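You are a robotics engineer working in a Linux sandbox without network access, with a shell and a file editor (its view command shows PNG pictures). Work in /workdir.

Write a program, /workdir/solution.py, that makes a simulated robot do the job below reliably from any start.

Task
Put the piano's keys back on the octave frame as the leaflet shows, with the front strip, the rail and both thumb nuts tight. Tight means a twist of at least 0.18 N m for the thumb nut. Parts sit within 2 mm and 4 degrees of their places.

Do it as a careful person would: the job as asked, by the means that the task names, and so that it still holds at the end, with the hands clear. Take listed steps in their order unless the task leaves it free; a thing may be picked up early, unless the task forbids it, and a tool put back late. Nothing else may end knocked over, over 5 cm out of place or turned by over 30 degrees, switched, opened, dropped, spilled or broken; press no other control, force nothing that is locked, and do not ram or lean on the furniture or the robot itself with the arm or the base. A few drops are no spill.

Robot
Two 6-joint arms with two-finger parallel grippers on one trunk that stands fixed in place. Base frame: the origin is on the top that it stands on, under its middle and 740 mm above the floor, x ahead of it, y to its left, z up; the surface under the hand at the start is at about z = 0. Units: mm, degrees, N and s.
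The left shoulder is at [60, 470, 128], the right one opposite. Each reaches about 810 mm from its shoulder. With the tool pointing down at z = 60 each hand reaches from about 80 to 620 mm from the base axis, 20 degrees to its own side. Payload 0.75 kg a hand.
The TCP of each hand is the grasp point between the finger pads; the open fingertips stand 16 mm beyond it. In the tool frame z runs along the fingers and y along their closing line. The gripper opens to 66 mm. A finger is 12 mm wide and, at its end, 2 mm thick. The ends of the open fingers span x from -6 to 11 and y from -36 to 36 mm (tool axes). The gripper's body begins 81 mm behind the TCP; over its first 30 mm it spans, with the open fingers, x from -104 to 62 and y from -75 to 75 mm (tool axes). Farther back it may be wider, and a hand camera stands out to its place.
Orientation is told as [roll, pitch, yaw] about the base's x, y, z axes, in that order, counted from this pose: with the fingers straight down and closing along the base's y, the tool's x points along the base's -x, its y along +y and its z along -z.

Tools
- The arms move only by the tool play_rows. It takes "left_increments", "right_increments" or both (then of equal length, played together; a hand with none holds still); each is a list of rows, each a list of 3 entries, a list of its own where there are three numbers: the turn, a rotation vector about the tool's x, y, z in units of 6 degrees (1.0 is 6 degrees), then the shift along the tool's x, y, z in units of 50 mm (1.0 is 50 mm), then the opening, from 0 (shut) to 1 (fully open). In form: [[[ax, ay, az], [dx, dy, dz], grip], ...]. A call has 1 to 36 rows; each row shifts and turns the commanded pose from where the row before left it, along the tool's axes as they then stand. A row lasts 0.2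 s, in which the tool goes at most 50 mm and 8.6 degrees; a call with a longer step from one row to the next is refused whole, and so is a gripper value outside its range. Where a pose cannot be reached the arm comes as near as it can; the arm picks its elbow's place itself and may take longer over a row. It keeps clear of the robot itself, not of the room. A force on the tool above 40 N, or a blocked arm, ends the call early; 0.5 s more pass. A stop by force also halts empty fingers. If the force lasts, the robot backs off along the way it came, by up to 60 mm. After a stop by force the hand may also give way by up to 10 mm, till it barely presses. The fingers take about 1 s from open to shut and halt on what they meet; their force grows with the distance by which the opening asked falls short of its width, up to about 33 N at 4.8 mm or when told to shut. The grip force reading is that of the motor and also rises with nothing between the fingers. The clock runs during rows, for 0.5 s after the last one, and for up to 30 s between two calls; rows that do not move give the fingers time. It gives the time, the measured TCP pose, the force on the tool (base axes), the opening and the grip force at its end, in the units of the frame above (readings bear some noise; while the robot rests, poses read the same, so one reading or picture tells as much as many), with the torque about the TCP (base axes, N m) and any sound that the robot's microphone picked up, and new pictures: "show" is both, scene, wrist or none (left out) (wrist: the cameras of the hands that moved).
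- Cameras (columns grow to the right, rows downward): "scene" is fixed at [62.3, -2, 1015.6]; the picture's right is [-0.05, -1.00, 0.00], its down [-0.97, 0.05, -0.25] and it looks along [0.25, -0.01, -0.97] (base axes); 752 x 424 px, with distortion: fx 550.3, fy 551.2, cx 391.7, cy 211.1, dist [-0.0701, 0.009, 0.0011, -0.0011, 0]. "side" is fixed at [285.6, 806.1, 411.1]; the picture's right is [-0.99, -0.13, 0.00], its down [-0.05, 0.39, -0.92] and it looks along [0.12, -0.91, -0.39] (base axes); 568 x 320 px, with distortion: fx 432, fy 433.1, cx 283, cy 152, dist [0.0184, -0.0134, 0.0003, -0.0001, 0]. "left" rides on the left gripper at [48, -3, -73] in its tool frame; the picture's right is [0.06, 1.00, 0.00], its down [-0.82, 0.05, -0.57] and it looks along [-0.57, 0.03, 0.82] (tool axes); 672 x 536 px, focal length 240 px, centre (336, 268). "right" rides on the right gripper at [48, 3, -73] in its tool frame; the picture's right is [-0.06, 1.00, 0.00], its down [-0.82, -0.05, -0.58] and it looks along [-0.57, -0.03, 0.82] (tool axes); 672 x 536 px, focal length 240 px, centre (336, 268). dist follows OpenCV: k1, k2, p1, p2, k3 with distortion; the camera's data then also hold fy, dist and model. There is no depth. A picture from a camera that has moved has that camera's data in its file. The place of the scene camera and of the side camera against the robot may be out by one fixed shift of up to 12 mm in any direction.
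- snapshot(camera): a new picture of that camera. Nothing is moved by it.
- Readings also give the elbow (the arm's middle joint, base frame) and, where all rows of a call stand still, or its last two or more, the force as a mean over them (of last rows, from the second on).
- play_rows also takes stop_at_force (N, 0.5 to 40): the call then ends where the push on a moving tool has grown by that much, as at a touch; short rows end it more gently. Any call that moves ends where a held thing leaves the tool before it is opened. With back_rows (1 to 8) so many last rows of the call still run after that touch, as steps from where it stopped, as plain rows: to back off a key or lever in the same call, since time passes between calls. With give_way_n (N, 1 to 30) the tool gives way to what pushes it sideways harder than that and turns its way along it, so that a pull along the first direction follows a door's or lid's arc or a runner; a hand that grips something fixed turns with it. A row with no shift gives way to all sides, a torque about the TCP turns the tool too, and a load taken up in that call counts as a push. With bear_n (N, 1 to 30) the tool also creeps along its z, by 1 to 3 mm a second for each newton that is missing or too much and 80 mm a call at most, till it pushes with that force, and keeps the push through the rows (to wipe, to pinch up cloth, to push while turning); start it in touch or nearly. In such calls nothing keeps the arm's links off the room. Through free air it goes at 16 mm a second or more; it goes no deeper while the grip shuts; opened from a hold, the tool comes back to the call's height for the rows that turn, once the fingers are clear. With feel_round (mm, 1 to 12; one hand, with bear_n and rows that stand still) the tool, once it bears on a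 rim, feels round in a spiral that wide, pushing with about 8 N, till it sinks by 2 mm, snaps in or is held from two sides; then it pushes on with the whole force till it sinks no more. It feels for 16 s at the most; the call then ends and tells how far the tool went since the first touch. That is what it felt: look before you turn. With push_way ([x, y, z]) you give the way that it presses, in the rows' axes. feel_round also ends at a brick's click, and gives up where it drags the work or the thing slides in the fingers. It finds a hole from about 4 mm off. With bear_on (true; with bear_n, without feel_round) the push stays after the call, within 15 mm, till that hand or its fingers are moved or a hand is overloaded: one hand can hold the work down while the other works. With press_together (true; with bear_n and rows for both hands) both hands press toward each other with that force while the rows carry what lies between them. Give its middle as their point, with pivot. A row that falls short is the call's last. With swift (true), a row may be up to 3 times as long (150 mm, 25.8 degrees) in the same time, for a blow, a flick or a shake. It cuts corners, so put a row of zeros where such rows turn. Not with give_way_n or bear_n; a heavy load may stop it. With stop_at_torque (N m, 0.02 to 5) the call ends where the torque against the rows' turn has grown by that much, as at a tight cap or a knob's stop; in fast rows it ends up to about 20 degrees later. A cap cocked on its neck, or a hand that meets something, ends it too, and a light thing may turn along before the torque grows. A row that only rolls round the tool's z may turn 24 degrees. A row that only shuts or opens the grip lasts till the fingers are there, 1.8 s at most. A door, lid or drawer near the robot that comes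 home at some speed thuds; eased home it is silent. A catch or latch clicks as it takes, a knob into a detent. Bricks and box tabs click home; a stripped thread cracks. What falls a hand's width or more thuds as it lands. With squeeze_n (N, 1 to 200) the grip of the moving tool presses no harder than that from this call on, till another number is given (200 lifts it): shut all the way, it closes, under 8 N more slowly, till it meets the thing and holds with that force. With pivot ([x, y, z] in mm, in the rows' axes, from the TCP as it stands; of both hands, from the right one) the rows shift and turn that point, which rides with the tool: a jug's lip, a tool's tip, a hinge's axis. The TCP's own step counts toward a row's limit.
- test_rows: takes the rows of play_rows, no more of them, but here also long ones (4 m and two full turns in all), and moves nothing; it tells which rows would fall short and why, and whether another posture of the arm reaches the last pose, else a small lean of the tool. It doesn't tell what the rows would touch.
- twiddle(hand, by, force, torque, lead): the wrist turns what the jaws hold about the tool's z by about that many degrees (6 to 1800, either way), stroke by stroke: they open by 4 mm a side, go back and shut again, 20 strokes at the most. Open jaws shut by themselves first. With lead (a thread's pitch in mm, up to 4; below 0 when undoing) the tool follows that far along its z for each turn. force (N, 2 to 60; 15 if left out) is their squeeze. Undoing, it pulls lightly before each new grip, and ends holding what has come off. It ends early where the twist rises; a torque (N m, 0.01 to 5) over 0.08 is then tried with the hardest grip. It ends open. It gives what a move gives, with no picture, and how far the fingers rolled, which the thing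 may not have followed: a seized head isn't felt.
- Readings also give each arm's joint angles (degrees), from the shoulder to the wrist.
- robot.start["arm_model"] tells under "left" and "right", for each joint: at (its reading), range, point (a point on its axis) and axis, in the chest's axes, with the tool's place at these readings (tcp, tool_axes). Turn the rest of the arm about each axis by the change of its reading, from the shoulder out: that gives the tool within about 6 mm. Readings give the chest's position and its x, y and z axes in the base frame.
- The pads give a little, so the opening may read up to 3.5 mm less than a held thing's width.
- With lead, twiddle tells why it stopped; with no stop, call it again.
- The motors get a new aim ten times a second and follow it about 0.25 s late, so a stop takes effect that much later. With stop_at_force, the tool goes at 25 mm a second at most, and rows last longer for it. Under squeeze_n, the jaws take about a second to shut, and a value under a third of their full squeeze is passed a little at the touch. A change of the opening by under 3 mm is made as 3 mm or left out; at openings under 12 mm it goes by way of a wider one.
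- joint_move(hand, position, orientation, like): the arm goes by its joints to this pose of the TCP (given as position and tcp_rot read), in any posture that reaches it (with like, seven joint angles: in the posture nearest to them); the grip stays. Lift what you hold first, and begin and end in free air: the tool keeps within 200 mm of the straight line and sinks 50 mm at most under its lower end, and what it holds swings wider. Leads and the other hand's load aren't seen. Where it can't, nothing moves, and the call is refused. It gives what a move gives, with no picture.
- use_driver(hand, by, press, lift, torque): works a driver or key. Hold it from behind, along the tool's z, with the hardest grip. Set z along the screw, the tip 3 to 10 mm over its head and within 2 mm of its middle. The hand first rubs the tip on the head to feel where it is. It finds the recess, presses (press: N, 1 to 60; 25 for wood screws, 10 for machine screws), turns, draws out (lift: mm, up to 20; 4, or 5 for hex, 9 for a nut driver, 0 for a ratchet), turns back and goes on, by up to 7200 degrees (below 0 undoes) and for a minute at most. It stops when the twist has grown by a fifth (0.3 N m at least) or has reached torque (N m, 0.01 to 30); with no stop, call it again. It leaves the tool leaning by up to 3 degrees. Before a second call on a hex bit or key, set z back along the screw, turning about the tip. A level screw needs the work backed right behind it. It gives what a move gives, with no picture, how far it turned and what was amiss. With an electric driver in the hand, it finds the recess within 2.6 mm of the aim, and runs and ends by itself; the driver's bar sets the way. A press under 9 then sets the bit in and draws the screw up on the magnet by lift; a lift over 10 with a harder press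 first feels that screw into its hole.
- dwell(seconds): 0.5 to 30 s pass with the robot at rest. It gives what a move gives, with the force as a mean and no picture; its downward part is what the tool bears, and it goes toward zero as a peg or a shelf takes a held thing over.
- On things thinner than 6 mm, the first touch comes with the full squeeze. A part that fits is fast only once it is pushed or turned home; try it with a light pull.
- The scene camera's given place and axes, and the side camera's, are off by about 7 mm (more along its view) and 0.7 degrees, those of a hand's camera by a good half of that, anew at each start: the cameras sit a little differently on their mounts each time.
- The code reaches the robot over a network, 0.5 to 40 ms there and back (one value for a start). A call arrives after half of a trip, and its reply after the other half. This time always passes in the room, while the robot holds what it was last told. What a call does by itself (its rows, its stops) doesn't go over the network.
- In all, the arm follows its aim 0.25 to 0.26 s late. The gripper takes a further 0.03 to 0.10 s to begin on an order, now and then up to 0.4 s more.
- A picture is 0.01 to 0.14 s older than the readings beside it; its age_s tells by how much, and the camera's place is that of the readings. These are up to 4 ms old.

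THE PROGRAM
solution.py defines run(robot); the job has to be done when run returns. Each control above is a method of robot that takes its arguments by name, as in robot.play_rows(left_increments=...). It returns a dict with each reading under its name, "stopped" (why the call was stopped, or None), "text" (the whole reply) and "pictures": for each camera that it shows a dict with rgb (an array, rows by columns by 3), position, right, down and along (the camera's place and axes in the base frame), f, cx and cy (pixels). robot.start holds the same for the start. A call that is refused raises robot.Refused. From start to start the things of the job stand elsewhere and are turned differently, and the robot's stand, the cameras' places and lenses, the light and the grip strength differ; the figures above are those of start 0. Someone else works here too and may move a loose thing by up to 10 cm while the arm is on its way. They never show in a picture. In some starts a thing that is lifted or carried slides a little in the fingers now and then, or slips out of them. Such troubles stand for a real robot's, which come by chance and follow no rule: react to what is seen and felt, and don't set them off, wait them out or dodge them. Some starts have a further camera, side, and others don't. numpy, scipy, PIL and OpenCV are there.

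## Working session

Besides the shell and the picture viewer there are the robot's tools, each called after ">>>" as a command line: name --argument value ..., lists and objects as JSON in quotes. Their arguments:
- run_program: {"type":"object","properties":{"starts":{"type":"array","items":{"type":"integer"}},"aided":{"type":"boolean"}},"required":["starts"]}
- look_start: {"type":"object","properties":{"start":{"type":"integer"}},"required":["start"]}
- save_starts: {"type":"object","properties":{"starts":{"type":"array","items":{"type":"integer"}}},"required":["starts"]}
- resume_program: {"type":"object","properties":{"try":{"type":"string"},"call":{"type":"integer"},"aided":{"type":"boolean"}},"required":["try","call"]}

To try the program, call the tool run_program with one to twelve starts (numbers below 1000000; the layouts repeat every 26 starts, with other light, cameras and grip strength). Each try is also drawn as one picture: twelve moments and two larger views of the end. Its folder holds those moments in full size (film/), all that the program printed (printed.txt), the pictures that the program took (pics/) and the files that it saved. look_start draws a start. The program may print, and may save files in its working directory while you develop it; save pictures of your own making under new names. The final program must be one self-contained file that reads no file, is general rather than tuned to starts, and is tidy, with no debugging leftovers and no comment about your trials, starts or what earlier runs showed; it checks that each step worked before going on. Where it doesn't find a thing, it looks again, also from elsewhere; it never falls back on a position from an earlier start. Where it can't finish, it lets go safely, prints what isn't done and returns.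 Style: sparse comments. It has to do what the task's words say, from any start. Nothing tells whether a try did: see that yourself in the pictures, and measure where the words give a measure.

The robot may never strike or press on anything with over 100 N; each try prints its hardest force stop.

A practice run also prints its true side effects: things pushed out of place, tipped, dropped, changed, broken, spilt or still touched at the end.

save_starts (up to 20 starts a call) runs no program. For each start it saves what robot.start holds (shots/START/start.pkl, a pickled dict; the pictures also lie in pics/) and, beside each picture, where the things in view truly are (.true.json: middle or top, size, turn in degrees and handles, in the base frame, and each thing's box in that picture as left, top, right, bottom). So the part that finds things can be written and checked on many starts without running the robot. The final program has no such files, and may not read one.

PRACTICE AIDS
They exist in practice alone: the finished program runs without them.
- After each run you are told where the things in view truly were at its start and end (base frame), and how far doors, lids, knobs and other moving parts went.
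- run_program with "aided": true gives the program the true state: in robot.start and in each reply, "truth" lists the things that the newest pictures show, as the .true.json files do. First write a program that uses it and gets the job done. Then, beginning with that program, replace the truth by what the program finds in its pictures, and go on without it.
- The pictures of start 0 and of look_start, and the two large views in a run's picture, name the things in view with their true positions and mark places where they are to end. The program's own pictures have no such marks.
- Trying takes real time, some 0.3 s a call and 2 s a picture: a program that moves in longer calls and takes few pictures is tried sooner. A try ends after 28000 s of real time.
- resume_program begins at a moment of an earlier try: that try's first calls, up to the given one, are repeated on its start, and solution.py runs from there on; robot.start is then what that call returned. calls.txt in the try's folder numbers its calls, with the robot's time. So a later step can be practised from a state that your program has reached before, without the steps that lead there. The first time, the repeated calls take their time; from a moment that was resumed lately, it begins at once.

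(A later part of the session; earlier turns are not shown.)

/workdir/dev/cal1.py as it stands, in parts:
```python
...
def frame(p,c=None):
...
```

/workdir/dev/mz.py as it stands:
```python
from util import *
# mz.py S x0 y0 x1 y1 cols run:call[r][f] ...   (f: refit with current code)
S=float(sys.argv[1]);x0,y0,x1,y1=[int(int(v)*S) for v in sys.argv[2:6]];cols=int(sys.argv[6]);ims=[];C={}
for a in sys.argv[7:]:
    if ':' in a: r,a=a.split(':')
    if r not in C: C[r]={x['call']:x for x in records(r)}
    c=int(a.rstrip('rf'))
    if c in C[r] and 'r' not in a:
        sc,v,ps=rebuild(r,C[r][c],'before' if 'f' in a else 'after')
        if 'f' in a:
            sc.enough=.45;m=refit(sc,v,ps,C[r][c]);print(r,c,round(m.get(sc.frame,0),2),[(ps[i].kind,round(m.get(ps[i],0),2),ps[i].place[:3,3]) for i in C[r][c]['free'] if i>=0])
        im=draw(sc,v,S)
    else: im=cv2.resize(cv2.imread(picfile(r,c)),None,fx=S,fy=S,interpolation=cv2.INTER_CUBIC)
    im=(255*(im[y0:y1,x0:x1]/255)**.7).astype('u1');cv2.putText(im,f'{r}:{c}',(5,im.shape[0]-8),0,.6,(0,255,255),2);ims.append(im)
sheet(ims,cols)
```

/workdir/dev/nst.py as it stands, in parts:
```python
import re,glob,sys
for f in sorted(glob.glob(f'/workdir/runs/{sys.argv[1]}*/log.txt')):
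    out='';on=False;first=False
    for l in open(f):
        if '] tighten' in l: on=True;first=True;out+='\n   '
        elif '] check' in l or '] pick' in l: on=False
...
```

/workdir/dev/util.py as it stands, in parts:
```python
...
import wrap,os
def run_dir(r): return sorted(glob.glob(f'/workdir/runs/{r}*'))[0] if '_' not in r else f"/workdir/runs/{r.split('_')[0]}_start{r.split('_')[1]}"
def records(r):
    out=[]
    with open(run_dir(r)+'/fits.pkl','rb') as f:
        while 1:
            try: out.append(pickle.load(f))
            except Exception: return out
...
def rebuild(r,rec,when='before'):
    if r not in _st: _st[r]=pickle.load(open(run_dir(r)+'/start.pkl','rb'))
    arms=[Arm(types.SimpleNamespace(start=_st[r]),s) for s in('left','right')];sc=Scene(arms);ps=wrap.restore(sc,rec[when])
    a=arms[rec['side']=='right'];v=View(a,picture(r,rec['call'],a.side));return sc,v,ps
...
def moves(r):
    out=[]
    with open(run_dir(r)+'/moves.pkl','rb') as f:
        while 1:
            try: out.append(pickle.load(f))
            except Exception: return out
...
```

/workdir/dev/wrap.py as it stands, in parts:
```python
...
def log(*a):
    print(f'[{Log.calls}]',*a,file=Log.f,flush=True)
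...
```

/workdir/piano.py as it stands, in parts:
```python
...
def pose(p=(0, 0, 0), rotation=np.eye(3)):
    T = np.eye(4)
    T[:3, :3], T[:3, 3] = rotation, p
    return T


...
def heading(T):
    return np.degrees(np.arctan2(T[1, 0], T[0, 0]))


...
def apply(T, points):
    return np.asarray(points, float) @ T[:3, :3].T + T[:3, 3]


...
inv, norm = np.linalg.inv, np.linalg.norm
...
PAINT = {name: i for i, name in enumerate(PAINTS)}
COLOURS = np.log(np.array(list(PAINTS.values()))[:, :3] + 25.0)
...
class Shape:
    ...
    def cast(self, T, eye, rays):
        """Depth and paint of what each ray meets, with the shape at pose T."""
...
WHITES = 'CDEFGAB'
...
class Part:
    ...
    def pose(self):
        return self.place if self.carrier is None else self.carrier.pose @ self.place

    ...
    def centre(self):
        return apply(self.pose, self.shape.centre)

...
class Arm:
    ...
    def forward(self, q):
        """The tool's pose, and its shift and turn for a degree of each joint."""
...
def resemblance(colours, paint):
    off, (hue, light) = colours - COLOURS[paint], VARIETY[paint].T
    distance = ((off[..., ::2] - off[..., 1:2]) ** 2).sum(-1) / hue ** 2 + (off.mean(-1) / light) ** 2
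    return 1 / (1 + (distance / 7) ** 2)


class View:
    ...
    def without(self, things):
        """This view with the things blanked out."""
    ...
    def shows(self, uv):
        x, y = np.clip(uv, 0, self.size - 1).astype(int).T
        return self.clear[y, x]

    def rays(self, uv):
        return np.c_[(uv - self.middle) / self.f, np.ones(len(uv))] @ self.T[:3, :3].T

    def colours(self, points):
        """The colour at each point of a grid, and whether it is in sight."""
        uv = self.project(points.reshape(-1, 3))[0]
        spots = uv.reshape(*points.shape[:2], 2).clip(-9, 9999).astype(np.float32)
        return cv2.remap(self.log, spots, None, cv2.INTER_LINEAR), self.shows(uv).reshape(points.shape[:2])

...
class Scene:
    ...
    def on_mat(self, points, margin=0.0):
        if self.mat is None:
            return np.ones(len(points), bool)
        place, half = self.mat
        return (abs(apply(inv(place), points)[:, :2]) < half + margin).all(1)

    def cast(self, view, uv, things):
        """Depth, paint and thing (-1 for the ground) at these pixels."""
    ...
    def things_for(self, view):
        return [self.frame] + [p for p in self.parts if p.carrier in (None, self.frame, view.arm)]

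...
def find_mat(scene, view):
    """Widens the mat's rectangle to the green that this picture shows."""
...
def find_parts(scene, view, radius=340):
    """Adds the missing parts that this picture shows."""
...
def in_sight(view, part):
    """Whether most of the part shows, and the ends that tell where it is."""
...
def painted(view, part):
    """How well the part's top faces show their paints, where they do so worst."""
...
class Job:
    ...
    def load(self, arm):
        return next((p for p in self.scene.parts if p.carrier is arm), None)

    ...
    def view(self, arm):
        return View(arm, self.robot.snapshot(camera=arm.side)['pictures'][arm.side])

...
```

```bash
cd /workdir && export OMP_NUM_THREADS=1; grep -a -c PRINT runs/035_*/log.txt | tr '\n' ' '; echo; for r in 562 568; do grep -a "roll.*step': 3\|tighten" runs/035_start$r/log.txt | sed "s/{'step': 3, 'stop_at_torque'://; s/pped: stopped in//; s/  */ /g" | cut -c1-140; done; cat > dev/drift.py <<'P'
from util import *
import sys,re
r=sys.argv[1];d='/workdir/runs/'+r.replace('_','_start')
R={x['call']:x for x in records(r)};sc,v,ps=rebuild(r,R[max(R)],'after')
t=[int(l[1:l.index(']')]) for l in open(d+'/log.txt') if '] tighten' in l][int(sys.argv[2])]
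f=open(d+'/moves.pkl','rb');M=[]
while 1:
    try: M.append(pickle.load(f))
    except EOFError: break
for i,m in enumerate(M):
    if t<m[0]<t+90 and m[8]<30 and M[i-1][8]>35:
        a=next(a for a in sc.arms if a.side==m[1]);P=lambda q:apply(a.forward(q+m[7])[0],[0,0,10]);n=M[i+1]
        F=[x for c,x in R.items() if c<m[0]][-1]['after'];nut=[F['frame']@T for k,T,c in F['parts'] if k=='nut' and c=='frame' and (T[1,3]>0)==(m[1]=='left')][0][:2,3]
        p=P(m[2]);print(m[0],m[1],'nut',nut,'tool-nut',p[:2]-nut,'cmd',P(m[4][-1])-p,'shut',P(m[5])-p,'rolled',P(n[2])-p,'open',P(n[5])-p)
P
cd dev; python drift.py 035_564 1; python drift.py 035_558 1;  python drift.py 035_558 0
```

```text
runs/035_start558/log.txt:0 runs/035_start559/log.txt:0 runs/035_start560/log.txt:0 runs/035_start561/log.txt:0 runs/035_start562/log.txt:0 runs/035_start563/log.txt:0 runs/035_start564/log.txt:0 runs/035_start565/log.txt:0 runs/035_start566/log.txt:0 runs/035_start567/log.txt:0 runs/035_start568/log.txt:0 runs/035_start569/log.txt:0 
[661] tighten left nut t=1211
[729] roll 48 0.24} turned 39 row 15 (left hand): the torque grew b gap 25.2 tq -0.18 grip 22.7
[731] roll 30 0.24} turned 2 row 3 (left hand): the torque grew by gap 25.2 tq -0.19 grip 23.3
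[772] tighten right nut t=1421
[864] roll 48 0.24} turned 4 o row 3 (right hand): the torque grew gap 25.5 tq -0.05 grip 23.3
[865] roll 30 0.24} turned 30 gap 24.1 tq 0.15 grip 22.7
[887] roll 48 0.23} turned 8 o row 5 (right hand): the torque grew gap 25.2 tq -0.15 grip 23.0
[888] roll 30 0.23} turned 29 gap 12.2 tq 0.1 grip 2.0
[910] roll 48 0.22} turned 6 o row 4 (right hand): the torque grew gap 25.2 tq -0.16 grip 22.7
[912] roll 30 0.22} turned 2 o row 3 (right hand): the torque grew gap 25.5 tq -0.09 grip 23.6
[567] tighten left nut t=723
[639] roll 48 0.24} turned 32 row 13 (left hand): the torque grew b gap 25.4 tq -0.21 grip 21.4
[640] roll 30 0.24} turned 30 gap 24.6 tq 0.15 grip 20.6
[663] roll 48 0.23} turned 48 gap 20.2 tq -0.03 grip 20.6
[687] roll 48 0.22} turned 37 row 15 (left hand): the torque grew b gap 25.4 tq -0.23 grip 21.4
[689] roll 30 0.22} turned 1 row 3 (left hand): the torque grew by gap 25.4 tq -0.2 grip 21.4
[730] tighten right nut t=1001
[819] roll 48 0.24} turned 47 gap 25.1 tq 0.26 grip 20.5
[841] roll 48 0.23} turned 2 o row 3 (right hand): the torque grew gap 26.7 tq -0.12 grip 21.3
[842] roll 30 0.23} turned 29 gap 25.4 tq 0.19 grip 21.1
[862] roll 48 0.22} turned 2 o row 3 (right hand): the torque grew gap 26.2 tq -0.09 grip 20.7
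[863] roll 30 0.22} turned 29 gap 24.3 tq 0.34 grip 21.1
[885] roll 48 0.21} turned 1 o row 3 (right hand): the torque grew gap 25.9 tq -0.08 grip 21.1
[887] roll 30 0.21} turned 2 o row 3 (right hand): the torque grew gap 25.9 tq -0.11 grip 21.0
652 right nut [ 361.14 -132.87] tool-nut [-1.61 -2.31] cmd [2.61 0.16 4.49] shut [ 0.39  2.79 -1.18] rolled [-3.28 -1.86 -1.63] open [-1.22 -0.76 -1.77]
660 right nut [ 357.91 -135.27] tool-nut [-1.34 -1.99] cmd [2.47 0.07 3.92] shut [ 0.30  2.63 -1.35] rolled [-1.33  0.71 -2.17] open [-0.40  1.90 -2.15]
668 right nut [ 356.07 -136.77] tool-nut [-2.03 -1.93] cmd [2.55 0.06 3.74] shut [ 0.68  1.62 -1.77] rolled [-2.22 -0.75 -2.55] open [-1.70  0.10 -2.34]
676 right nut [ 352.92 -138.97] tool-nut [-1.73 -2.57] cmd [2.12 0.37 4.12] shut [ 0.07  2.85 -1.71] rolled [-2.76 -0.33 -2.03] open [-1.85  0.54 -2.13]
684 right nut [ 349.70 -141.25] tool-nut [-2.46 -2.22] cmd [1.83 0.68 4.39] shut [-0.00  1.06 -2.05] rolled [-4.72 -3.44 -2.14] open [-1.45 -0.20 -2.39]
692 right nut [ 344.52 -144.62] tool-nut [-2.19 -1.36] cmd [2.07 0.94 4.11] shut [ 0.35  1.63 -1.44] rolled [-1.54 -1.45 -1.81] open [-0.21 -0.04 -1.69]
700 right nut [ 342.21 -146.22] tool-nut [-3.22 -0.87] cmd [1.37 0.29 4.18] shut [ 0.84  1.84 -1.41] rolled [ 0.21 -1.50 -1.83] open [ 0.20 -1.49 -1.84]
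711 right nut [ 339.90 -147.62] tool-nut [-2.20 -1.52] cmd [1.16 0.37 1.73] shut [0.87 1.93 0.58] rolled [0.90 2.05 0.61] open [0.90 2.15 0.61]
698 right nut [361.10 -99.68] tool-nut [-1.21 -1.56] cmd [-0.29 -2.49  2.43] shut [-1.63  2.03 -3.50] rolled [-3.95 -2.91 -3.80] open [-1.49 -0.75 -3.49]
710 right nut [ 356.90 -102.96] tool-nut [-1.14 -0.86] cmd [-0.03 -1.94  2.94] shut [ 0.52  2.55 -1.70] rolled [-0.33  1.12 -1.71] open [-0.45  0.92 -1.51]
722 right nut [ 355.49 -104.03] tool-nut [-1.39 -1.32] cmd [-0.35 -2.05  2.64] shut [ 0.69  3.01 -2.37] rolled [-2.10 -0.77 -2.40] open [-0.90  0.37 -2.38]
732 right nut [ 352.47 -106.37] tool-nut [-1.70 -2.59] cmd [-0.96 -2.31  2.22] shut [ 0.40  3.99 -1.19] rolled [ 0.43  2.62 -1.66] open [-0.23  1.04 -1.52]
748 right nut [ 351.27 -107.69] tool-nut [-1.19 -0.07] cmd [-0.24 -1.74  3.16] shut [ 0.32  1.83 -1.98] rolled [-1.39 -0.59 -2.17] open [ 0.02  1.26 -1.85]
758 right nut [ 348.89 -109.59] tool-nut [-2.14 -2.50] cmd [-1.33 -2.08  3.10] shut [ 0.09  3.57 -1.94] rolled [-1.59 -0.68 -2.06] open [-0.60  0.95 -2.15]
768 right nut [ 345.97 -111.95] tool-nut [-2.18 -1.87] cmd [-0.97 -2.56  2.06] shut [-0.14  2.44 -1.08] rolled [-1.83  0.18 -1.30] open [-1.81  0.16 -1.33]
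587 left nut [365.97 104.49] tool-nut [0.07 1.69] cmd [-0.68 -0.57  4.09] shut [-0.05 -0.62 -0.19] rolled [-0.78 -0.27 -0.79] open [-0.17 -0.93 -0.51]
595 left nut [365.15 105.10] tool-nut [-1.84  0.19] cmd [0.14 0.59 4.34] shut [ 2.32 -0.42 -0.34] rolled [ 2.22  0.50 -0.82] open [ 1.30  1.70 -0.71]
603 left nut [365.23 105.15] tool-nut [-1.31  2.04] cmd [0.22 0.63 4.06] shut [0.92 0.03 0.02] rolled [-0.80  0.81 -0.66] open [ 0.01 -0.35 -0.38]
611 left nut [363.83 106.39] tool-nut [-1.37  1.43] cmd [0.04 0.68 3.78] shut [ 1.76  0.24 -0.74] rolled [ 0.95  0.21 -1.45] open [ 1.16 -0.10 -1.35]
619 left nut [363.79 106.58] tool-nut [-1.41  2.05] cmd [0.49 0.33 3.73] shut [1.11 0.06 0.02] rolled [-0.02  0.09 -0.90] open [-0.13  0.20 -0.80]
627 left nut [363.16 107.13] tool-nut [0.38 0.23] cmd [-0.09  0.61  2.67] shut [-0.12  0.43 -0.26] rolled [ 0.19  0.59 -1.15] open [ 0.90 -0.58 -1.07]
635 left nut [363.15 107.33] tool-nut [-1.27  2.13] cmd [0.07 0.14 3.80] shut [ 0.81 -0.29 -0.40] rolled [-0.41 -0.18 -0.82] open [-0.50 -0.17 -0.70]
644 left nut [362.05 108.36] tool-nut [-0.53  2.25] cmd [ 0.69 -0.96  2.67] shut [ 0.19 -0.55 -0.70] rolled [ 0.45 -0.46 -0.65] open [ 0.36 -0.45 -0.63]
658 left nut [362.05 108.68] tool-nut [-158.41  197.02] cmd [ 0.83  5.81 -3.86] shut [-0.67 -0.02 -0.27] rolled [-0.67 -0.02 -0.27] open [ -54.11 -306.06   13.14]
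```

```bash
cd /workdir && export OMP_NUM_THREADS=1; grep -a "survey" -A1 runs/035_start562/log.txt | grep -a fit | head -12 | cut -c1-60; python dev/mz.py 1 0 0 672 536 2 035_562:4 035_562:6 035_562:26 035_562:29
```

```text
[5]  fit l fr 0.96  [285.7 121.5 295.7] off [ 0.0  0.1 -0.0 
[7]  fit l fr 0.87  [214.2 271.7 251.1] off [ 0.1 -0.1  0.4 
[9]  fit l fr 0.95  [360.5 260.6 282.7] off [ 0.1 -0.5  1.1 
[14]  fit r fr 0.90  [ 279.0 -138.0  291.6] off [-1.5  0.1  
[16]  fit r fr 0.94  [ 213.1 -268.3  247.2] off [-1.5 -0.0  
[18]  fit r fr 0.96  [ 361.5 -261.2  274.5] off [-1.6  0.1  
[20]  fit r fr 0.92  [ 343.0 -261.6  238.7] off [-1.5 -0.1  
[23]  fit l fr 0.95  [366.6 111.1 249.9] off [ 1.3 -0.8  1.3
[26]  fit r fr 0.96  [ 370.1 -110.4  248.4] off [-1.5 -0.4  
[29]  fit l fr 0.84  [192.2  78.3 239.9] off [ 1.5 -0.6  0.8
[32]  fit r fr 0.95  [196.2 -80.8 237.6] off [-1.5 -0.2  0.5
[58]  fit l fr 0.97  [266.1 135.2 239.7] off [ 1.7 -0.4  0.6[ WARN:0@0.407] global loadsave.cpp:275 findDecoder imread_(''): can't open/read file: check file path/integrity
Traceback (most recent call last):
  File "/workdir/dev/mz.py", line 13, in <module>
    else: im=cv2.resize(cv2.imread(picfile(r,c)),None,fx=S,fy=S,interpolation=cv2.INTER_CUBIC)
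             ~~~~~~~~~~^^^^^^^^^^^^^^^^^^^^^^^^^^^^^^^^^^^^^^^^^^^^^^^^^^^^^^^^^^^^^^^^^^^^^^^
cv2.error: OpenCV(4.12.0) /io/opencv/modules/imgproc/src/resize.cpp:4208: error: (-215:Assertion failed) !ssize.empty() in function 'resize'
```

```bash
cd /workdir && export OMP_NUM_THREADS=1; python dev/mz.py 1 0 0 672 536 2 035_562:5 035_562:7 035_562:9 035_562:29; cat dev/util.py; cat dev/det4.py
```

```text
import sys,pickle,glob,types,json,time;sys.path.insert(0,'/workdir')
import piano
from piano import *
np.set_printoptions(precision=2,suppress=True,linewidth=200)
DOT=dict(zip(['red','orange','yellow','green','blue','purple','pink'],'CDEFGAB'))
def truth_parts(things):
    out=[]
    for t in things:
        n=t['name'];T=pose([*t['centre'][:2],12])@turn(z=t['yaw']+90)
        if n=='octave frame': T[2,3]=0;k='frame'
        elif 'dot' in n: k=DOT[n.split('-')[0]];T=T@shift(85.5,-HEAD_Y[k])
        else: k={'black piano key':'black','key rail':'rail','front strip':'strip','thumb nut':'nut'}[n]
        if k=='black': T=T@shift(59.2)
        if k in('rail','strip'): T=T@turn(z=90)
        out.append(Part(k,T))
    return out
def draw(scene,v,S=1.5,things=None):
    im=(np.exp(v.log)-25)[...,::-1].clip(0,255);im[~v.clear]=im[~v.clear]*.8+[0,0,40];im=cv2.resize(im.astype('u1'),None,fx=S,fy=S,interpolation=cv2.INTER_CUBIC)
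    pts,sl,own,sh,(uv,n,pa,pb)=scene.edges(v,things or scene.things_for(v))
    if len(uv):
        d,w=v.find_edges(uv,n,pa,pb,2)
        for p,ok in zip(uv,(abs(d)*sh**.7<1)&(w>.1)): cv2.circle(im,tuple(np.round((p+.5)*S*8-4).astype(int)),7,(255,255,0) if ok else (255,0,255),-1,cv2.LINE_AA,3)
    return im
def sheet(ims,cols,f='/workdir/tmp/a.jpg'):
    ims=list(ims)
    while len(ims)%cols: ims.append(ims[0]*0)
    cv2.imwrite(f,np.vstack([np.hstack(ims[i:i+cols]) for i in range(0,len(ims),cols)]),[1,88])
sys.path.insert(0,'/workdir/dev')
import wrap,os
def run_dir(r): return sorted(glob.glob(f'/workdir/runs/{r}*'))[0] if '_' not in r else f"/workdir/runs/{r.split('_')[0]}_start{r.split('_')[1]}"
def records(r):
    out=[]
    with open(run_dir(r)+'/fits.pkl','rb') as f:
        while 1:
            try: out.append(pickle.load(f))
            except Exception: return out
def picfile(r,call):
    d=run_dir(r);L=open(d+'/calls.txt').read().split('\n');snaps=[int(l.split()[0])-sum('test_rows' in x for x in L[:i]) for i,l in enumerate(L) if 'snapshot' in l]
    fs=sorted((f for f in glob.glob(d+'/pics/*.png') if '/000_' not in f),key=lambda f:int(f.split('/')[-1].split('_')[0]))
    return fs[len(fs)-len(snaps)+snaps.index(call)] if call in snaps else None
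def picture(r,call,side):
    b=picfile(r,call)[:-4];p=json.load(open(b+'.json'));p['rgb']=cv2.imread(b+'.png')[...,::-1];return p
_st={}
def rebuild(r,rec,when='before'):
    if r not in _st: _st[r]=pickle.load(open(run_dir(r)+'/start.pkl','rb'))
    arms=[Arm(types.SimpleNamespace(start=_st[r]),s) for s in('left','right')];sc=Scene(arms);ps=wrap.restore(sc,rec[when])
    a=arms[rec['side']=='right'];v=View(a,picture(r,rec['call'],a.side));return sc,v,ps
def refit(sc,v,ps,rec,**k):
    g=lambda i: sc.frame if i<0 else ps[i]
    return sc.fit(v,{g(i):s for i,s in rec['free'].items()},rec['things'] and [g(i) for i in rec['things']],**{**rec['k'],**k})
np.set_printoptions(precision=2,suppress=True,linewidth=200)
def moves(r):
    out=[]
    with open(run_dir(r)+'/moves.pkl','rb') as f:
        while 1:
            try: out.append(pickle.load(f))
            except Exception: return out
def arms_of(r):
    st=pickle.load(open(run_dir(r)+'/start.pkl','rb'));return {s:Arm(types.SimpleNamespace(start=st),s) for s in('left','right')}
"""det4.py run:call ...: prints accepted candidates' scores"""
from det2 import *
c0=piano.confirmed;ims=[]
def conf(scene,view,part):
    fit=scene.fit;L=[];scene.fit=lambda *a,**kw:(L.append(fit(*a,**kw)),L[-1])[1];ok=c0(scene,view,part);del scene.fit
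    if L and part.kind in('rail','strip'): print('  ',part.kind,ok,part.centre.round(),round(L[-1].get(part,0),2),round(painted(view.without(scene.things_for(view)),part),2))
    return ok
piano.confirmed=conf
for a in sys.argv[1:]:
    r,c=a.split(':');sc,v,th=case(r,int(c));print(a);find_parts(sc,v);ims.append(draw(sc,v,1.4)[:450])
sheet(ims,2)
```

View /workdir/tmp/a.jpg

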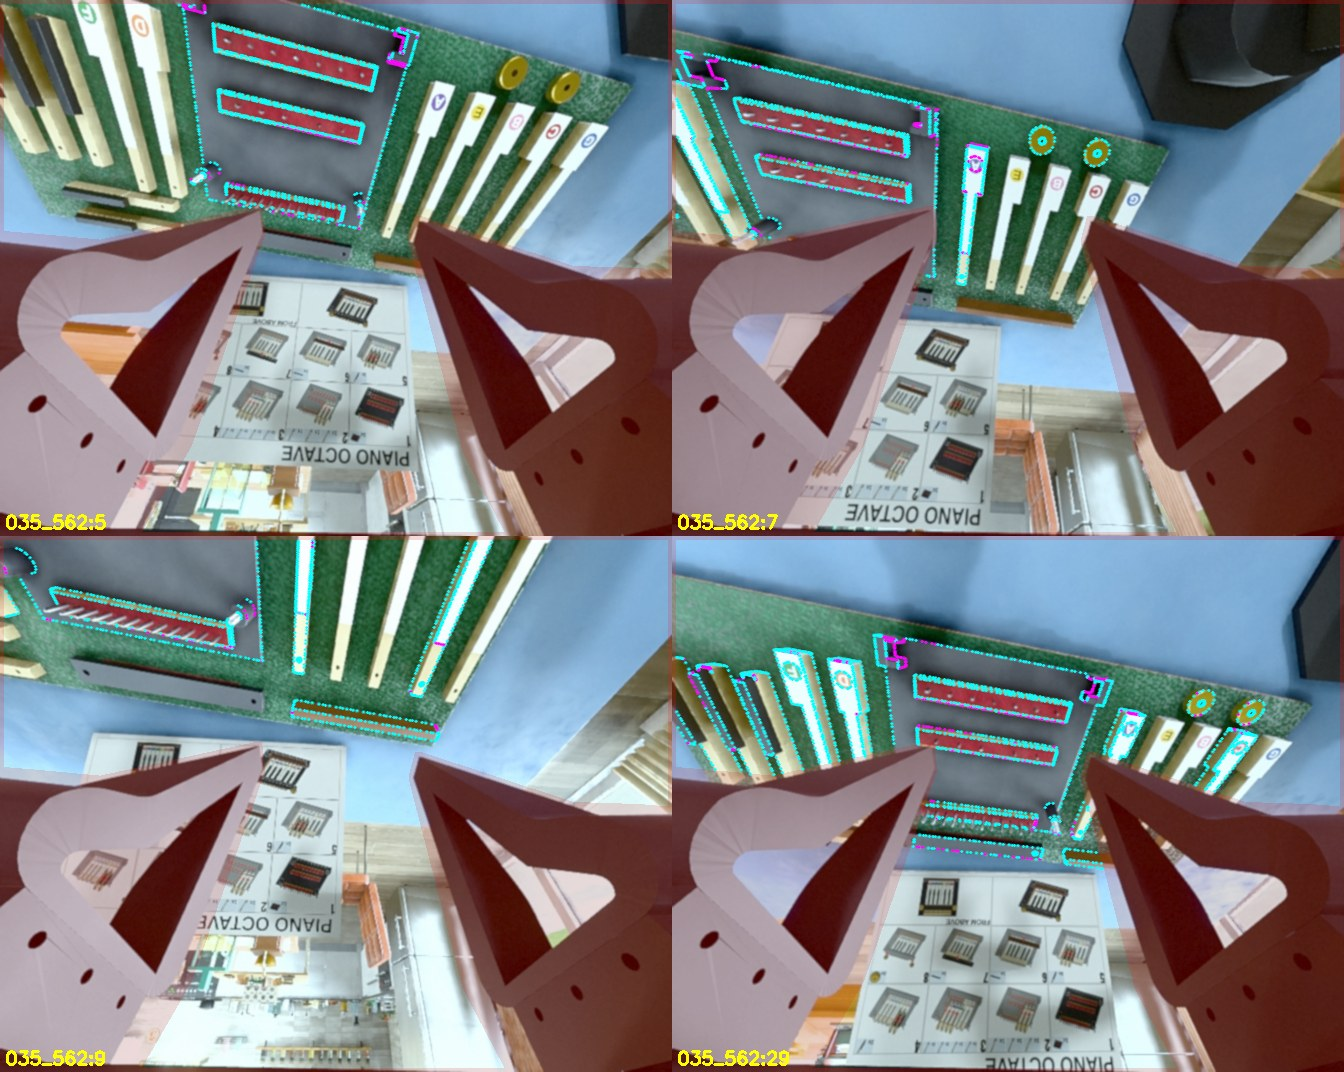

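```bash
cd /workdir/dev && export OMP_NUM_THREADS=1; cat det2.py; cat > det5.py <<'P'
from util import *
c0=piano.confirmed
def conf(scene,view,part):
    fit=scene.fit;L=[];scene.fit=lambda *a,**kw:(L.append(fit(*a,**kw)),L[-1])[1];p0=part.centre.round(),round(heading(part.pose));ok=c0(scene,view,part);del scene.fit
    rest=view.without(scene.things_for(view))
    print('  ',part.kind,ok,p0,part.centre.round(),[round(l.get(part,0),2) for l in L],round(painted(rest,part),2),in_sight(rest,part))
    return ok
piano.confirmed=conf
for a in sys.argv[1:]:
    r,c=a.split(':');rec=[x for x in records(r) if x['call']==int(c)][-1];sc,v,ps=rebuild(r,rec,'after');print(a,[p.kind for p in sc.parts]);find_mat(sc,v);find_parts(sc,v)
    for p in sc.parts:
        if p.kind in WHITES:
            for n,x in(('wood',-20),('white',-100)):
                col=v.colours(apply(p.pose,[[[x,0,19]]]))[0][0,0];print('      ',p.kind,n,(np.exp(col)-25).round(),resemblance(col,PAINT[n]).round(2))
P
python det5.py 035_562:5 035_562:7
```

```text
"""det2.py [-v] runs: each survey picture alone, from no parts; reports misses and false finds"""
from util import *
import collections
ALL='021_26 021_27 021_29 021_39 022_52 022_55 022_62 022_65 025_106 025_109 025_116 025_121 026_107 026_114 027_202 027_204 027_205 027_207 027_215 027_219 027_222 027_226'.split()
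def survey_calls(r,limit=None):
    calls=[];sv=0
    for l in open(run_dir(r)+'/log.txt'):
        if '] survey' in l: sv=1
        elif '] pick' in l: sv=0
        elif sv and ' fit ' in l: calls.append(int(l[1:].split(']')[0]));sv=0
    return calls
def case(r,c,R=None):
    R=R or records(r);rec=[x for x in R if x['call']==c][-1];sc,v,ps=rebuild(r,rec,'after')
    if sc.mat is None: find_mat(sc,v)
    th=truth_parts(json.load(open(f"/workdir/shots/{int(r.split('_')[1])%26}/pics/000_scene.true.json"))['things'])
    C=sc.frame.pose@inv(th[0].pose);th=th[1:];th.append(Part('nut',th[0].place*1));th[-1].place=inv(C)@sc.frame.pose@shift(-105,236,12)
    for t in th: t.place=C@t.place
    sc.parts=[p for p in sc.parts if p.carrier];th=[t for t in th if t.kind=='black' or all(p.kind!=t.kind for p in sc.parts)]
    return sc,v,th
def visible(v,t): return v.shows(v.project(apply(t.pose,t.shape.centre*[1,1,1.8]+np.linspace(-.53,.53,24)[:,None]*(t.shape.high-t.shape.low)*[1,0,0]))[0]).mean()
if __name__=='__main__':
  tot=collections.Counter();T=[]
  for r in [a for a in sys.argv[1:] if a[0]!='-'] or ALL:
    R=records(r);calls=survey_calls(r);calls=calls if r=='027_205' else [c for c in calls if c<(31 if r[:3]=='026' else 16)];out=[];ever=set()
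    for c in calls:
        sc,v,th=case(r,c,R);n=len(sc.parts);t0=time.time();find_parts(sc,v);T.append(time.time()-t0);s='';used=set()
        for i,t in enumerate(th):
            e,p=min([(norm((p.centre-t.centre)[:2])+(abs((heading(p.pose)-heading(t.pose)+180)%360-180)>30)*50*(t.kind not in('nut','rail','strip')),j) for j,p in enumerate(sc.parts) if j>=n and (p.kind==t.kind or p.kind in WHITES and t.kind in WHITES)],default=(999,0))
            k='white' if t.kind in WHITES else t.kind;near=norm(t.centre[:2]-v.T[:2,3])<250
            if e<24:
                used.add(p);tot[k,'ok' if e<9 else 'off']+=1;ever.add(i)
                if e>=9: s+=f' {t.kind}~{e:.0f}'
                if sc.parts[p].kind!=t.kind: s+=f' {t.kind}={sc.parts[p].kind}';tot[k,'name']+=1
            elif visible(v,t)>.85 and near: s+=f' -{t.kind}{i}';tot[k,'miss']+=1
        for j in range(n,len(sc.parts)):
            p=sc.parts[j]
            if j not in used and not(p.kind=='nut' and apply(inv(sc.frame.pose),p.centre)[0]<-60 and p.centre[1]>150): s+=f' FALSE {p.kind} {p.centre[:2].round()}';tot[p.kind,'false']+=1
        if s: out.append(f'{c}:{s};')
    print(r,*out,flush=True)
  print(' '.join(f'{a}/{b} {n}' for (a,b),n in sorted(tot.items())),'time',np.mean(T).round(1))
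035_562:5 []
   A True (array([323.00, 216.00,  22.00]), -8) [324.00 219.00  22.00] [np.float64(1.0), np.float64(1.0)] 0.49 True
   D False (array([ 275.00, -147.00,   22.00]), -4) [ 275.00 -147.00   22.00] [] 0.64 True
   D True (array([280.00, -99.00,  22.00]), -4) [ 281.00 -102.00   22.00] [np.float64(1.0), np.float64(1.0)] 0.42 True
   black True (array([ 268.00, -191.00,   28.00]), -4) [ 269.00 -197.00   28.00] [np.float64(0.82)] 0.39 True
   nut True (array([210.00, 304.00,  21.00]), 0) [210.00 307.00  21.00] [np.float64(0.91)] 0.99 True
   nut True (array([218.00, 369.00,  21.00]), 0) [218.00 372.00  21.00] [np.float64(0.91)] 0.99 True
   rail False (array([460.00, 122.00,  19.00]), 80) [460.00 122.00  19.00] [] 0.03 False
   rail False (array([450.00,  55.00,  19.00]), 84) [450.00  55.00  19.00] [] 0.58 False
       A wood [230.00 239.00 202.00] 0.48
       A white [233.00 254.00 254.00] 0.78
       D wood [232.00 243.00 207.00] 0.42
       D white [238.00 255.00 255.00] 0.88
035_562:7 ['A', 'D', 'black', 'nut', 'nut']
   C True (array([329.00, 371.00,  22.00]), -4) [329.00 369.00  22.00] [np.float64(0.91), np.float64(0.88)] 0.41 True
   B False (array([324.00, 316.00,  22.00]), -8) [324.00 320.00  22.00] [np.float64(0.97), np.float64(0.97)] 0.37 True
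   E False (array([319.00, 268.00,  22.00]), -8) [316.00 270.00  22.00] [np.float64(0.85), np.float64(0.85)] 0.37 True
   strip True (array([465.00, 304.00,  25.00]), 84) [469.00 305.00  25.00] [np.float64(0.83)] 0.59 True
       A wood [211.00 219.00 183.00] 0.53
       A white [213.00 246.00 254.00] 0.36
       D wood [213.00 224.00 193.00] 0.39
       D white [218.00 252.00 255.00] 0.39
       C wood [198.00 202.00 160.00] 0.7
       C white [208.00 239.00 245.00] 0.4
```

```bash
cd /workdir/dev && export OMP_NUM_THREADS=1; cat > cast.py <<'P'
from util import *
names=['table','mat','plate','finger','felt','white','wood','black','brass','rail','brown']
out=[]
for d in sorted(glob.glob('/workdir/runs/03[35]_*')+glob.glob('/workdir/runs/028_*')):
    r=d.split('/')[-1].replace('_start','_');R=records(r)
    first=min(int(f.split('_')[-1][:-4]) for f in glob.glob(d+'/state_*.pkl'));S=pickle.load(open(f'{d}/state_{first}.pkl','rb'))[1]
    for side in('left','right'):
        rows={n:[] for n in names}
        for c in sorted({x['call'] for x in R if x['call']<=first and x['side']==side}):
            rec=[x for x in R if x['call']==c][-1];sc,v,ps=rebuild(r,rec,'after')
            C=sc.frame.pose@inv(S['frame']);sc.parts=[Part(k,C@T) for k,T,_ in S['parts']];sc.mat=(C@S['mat'][0],S['mat'][1])
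            uv=np.mgrid[:672:3,:536:3].reshape(2,-1).T;uv=uv[v.shows(uv)];dep,paint,_=sc.cast(v,uv,sc.things_for(v));col=v.log[uv[:,1],uv[:,0]]
            g=v.T[:3,3]+v.rays(uv)*dep[:,None];ok=sc.on_mat(g,60)&(col.max(1)<np.log(277))
            res=col-COLOURS[paint];res=res[:,::2]-res[:,1:2]
            for n in names:
                k=ok&(paint==PAINT[n])
                if k.sum()>25: rows[n].append(np.median(res[k],0))
        out.append((r,side,np.array([np.mean(rows[n],0) if rows[n] else [np.nan]*2 for n in names])))
pickle.dump((names,out),open('/workdir/tmp/cast.pkl','wb'))
A=np.array([o[2] for o in out])
for i,n in enumerate(names): print(n,np.isfinite(A[:,i,0]).sum(),'mean',np.nanmean(A[:,i],0),'sd',np.nanstd(A[:,i],0))
for pred in (['table'],['mat'],['plate'],['table','mat','plate'],['table','plate']):
    P=np.nanmean((A-np.nanmean(A,0))[:,[names.index(p) for p in pred]],1);print(pred)
    for n in('white','wood','black','brass','rail','brown','felt'):
        y=A[:,names.index(n)];k=np.isfinite(y[:,0]);print('   ',n,'sd',y[k].std(0),'->',(y-P)[k].std(0),'slope',[np.polyfit(P[k,j],y[k,j],1)[0].round(2) for j in(0,1)])
print([o[2].round(2).tolist() for o in out if o[0]=='035_562'])
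P
time python cast.py 2>&1 | grep -v Warn | sed 's/np.float64//g'
```

```text
  for i,n in enumerate(names): print(n,np.isfinite(A[:,i,0]).sum(),'mean',np.nanmean(A[:,i],0),'sd',np.nanstd(A[:,i],0))
  var = nanvar(a, axis=axis, dtype=dtype, out=out, ddof=ddof,
  P=np.nanmean((A-np.nanmean(A,0))[:,[names.index(p) for p in pred]],1);print(pred)
table 72 mean [-0.03  0.02] sd [0.04 0.03]
mat 72 mean [-0.03 -0.01] sd [0.07 0.08]
plate 72 mean [-0.03  0.00] sd [0.04 0.05]
finger 0 mean [nan nan] sd [nan nan]
felt 72 mean [-0.09  0.01] sd [0.08 0.07]
white 72 mean [-0.01  0.01] sd [0.02 0.03]
wood 72 mean [ 0.00 -0.01] sd [0.03 0.04]
black 70 mean [-0.03 -0.04] sd [0.05 0.06]
brass 49 mean [-0.03  0.11] sd [0.03 0.06]
rail 72 mean [-0.02 -0.01] sd [0.04 0.05]
brown 53 mean [-0.11  0.09] sd [0.11 0.12]
['table']
    white sd [0.02 0.03] -> [0.02 0.02] slope [(0.57), (0.69)]
    wood sd [0.03 0.04] -> [0.02 0.03] slope [(0.72), (0.8)]
    black sd [0.05 0.06] -> [0.03 0.03] slope [(1.16), (1.44)]
    brass sd [0.03 0.06] -> [0.02 0.06] slope [(0.78), (0.75)]
    rail sd [0.04 0.05] -> [0.01 0.02] slope [(1.02), (1.22)]
    brown sd [0.11 0.12] -> [0.11 0.11] slope [(0.24), (1.2)]
    felt sd [0.08 0.07] -> [0.08 0.04] slope [(0.35), (1.85)]
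['mat']
    white sd [0.02 0.03] -> [0.06 0.05] slope [(0.21), (0.3)]
    wood sd [0.03 0.04] -> [0.06 0.05] slope [(0.22), (0.38)]
    black sd [0.05 0.06] -> [0.04 0.05] slope [(0.56), (0.56)]
    brass sd [0.03 0.06] -> [0.06 0.07] slope [(0.26), (0.44)]
    rail sd [0.04 0.05] -> [0.05 0.05] slope [(0.45), (0.44)]
    brown sd [0.11 0.12] -> [0.14 0.10] slope [(-0.25), (0.83)]
    felt sd [0.08 0.07] -> [0.11 0.04] slope [(-0.19), (0.73)]
['plate']
    white sd [0.02 0.03] -> [0.03 0.03] slope [(0.49), (0.44)]
    wood sd [0.03 0.04] -> [0.02 0.04] slope [(0.64), (0.49)]
    black sd [0.05 0.06] -> [0.02 0.02] slope [(1.06), (1.07)]
    brass sd [0.03 0.06] -> [0.02 0.06] slope [(0.71), (0.47)]
    rail sd [0.04 0.05] -> [0.01 0.01] slope [(0.91), (0.9)]
    brown sd [0.11 0.12] -> [0.11 0.11] slope [(0.33), (0.71)]
    felt sd [0.08 0.07] -> [0.08 0.03] slope [(0.49), (1.29)]
['table', 'mat', 'plate']
    white sd [0.02 0.03] -> [0.03 0.03] slope [(0.4), (0.49)]
    wood sd [0.03 0.04] -> [0.03 0.03] slope [(0.49), (0.58)]
    black sd [0.05 0.06] -> [0.02 0.03] slope [(0.94), (1.01)]
    brass sd [0.03 0.06] -> [0.03 0.06] slope [(0.54), (0.61)]
    rail sd [0.04 0.05] -> [0.02 0.02] slope [(0.79), (0.83)]
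    brown sd [0.11 0.12] -> [0.12 0.10] slope [(-0.06), (1.07)]
    felt sd [0.08 0.07] -> [0.09 0.03] slope [(0.06), (1.28)]
['table', 'plate']
    white sd [0.02 0.03] -> [0.02 0.02] slope [(0.55), (0.56)]
    wood sd [0.03 0.04] -> [0.02 0.03] slope [(0.7), (0.63)]
    black sd [0.05 0.06] -> [0.02 0.03] slope [(1.15), (1.27)]
    brass sd [0.03 0.06] -> [0.02 0.06] slope [(0.77), (0.6)]
    rail sd [0.04 0.05] -> [0.01 0.01] slope [(1.0), (1.08)]
    brown sd [0.11 0.12] -> [0.11 0.11] slope [(0.3), (0.93)]
    felt sd [0.08 0.07] -> [0.08 0.03] slope [(0.45), (1.57)]
[[[-0.16, 0.08], [-0.13, 0.01], [-0.15, 0.05], [nan, nan], [-0.1, 0.07], [-0.09, 0.04], [-0.1, 0.03], [-0.13, 0.01], [-0.14, 0.01], [-0.15, 0.05], [-0.19, 0.11]], [[0.01, -0.0], [0.02, -0.02], [0.01, -0.04], [nan, nan], [-0.07, -0.03], [-0.01, 0.02], [0.02, -0.02], [0.04, -0.08], [nan, nan], [0.02, -0.04], [nan, nan]]]
real	0m20.976s
user	0m18.385s
sys	0m0.818s
```

```bash
cd /workdir; ls; wc -l src/*; cat build.sh; cat dev/full.py
```

```text
__pycache__
build.sh
dev
ex.py
final.py
kin.py
piano.py
pics
runs
shots
solution.py
src
start0
tmp
  265 src/a_geometry.py
  195 src/b_arm.py
  186 src/c_view.py
  175 src/d_scene.py
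  254 src/e_search.py
  135 src/f_plan.py
  447 src/g_job.py
 1657 total
#!/bin/sh
cd /workdir; cat src/[a-z]_*.py > piano.py
python - <<'P'
import re
s=open('/workdir/piano.py').read()
s=s.replace("    def note(self, *a):\n        pass\n\n","")
s=re.sub(r"(?m)^ *(self|scene)\.note\(.*\n","",s)
open('/workdir/final.py','w').write(s)
P
import sys,os;sys.path.insert(0,'/workdir/dev')
from wrap import *
def run(robot): main(robot)
```

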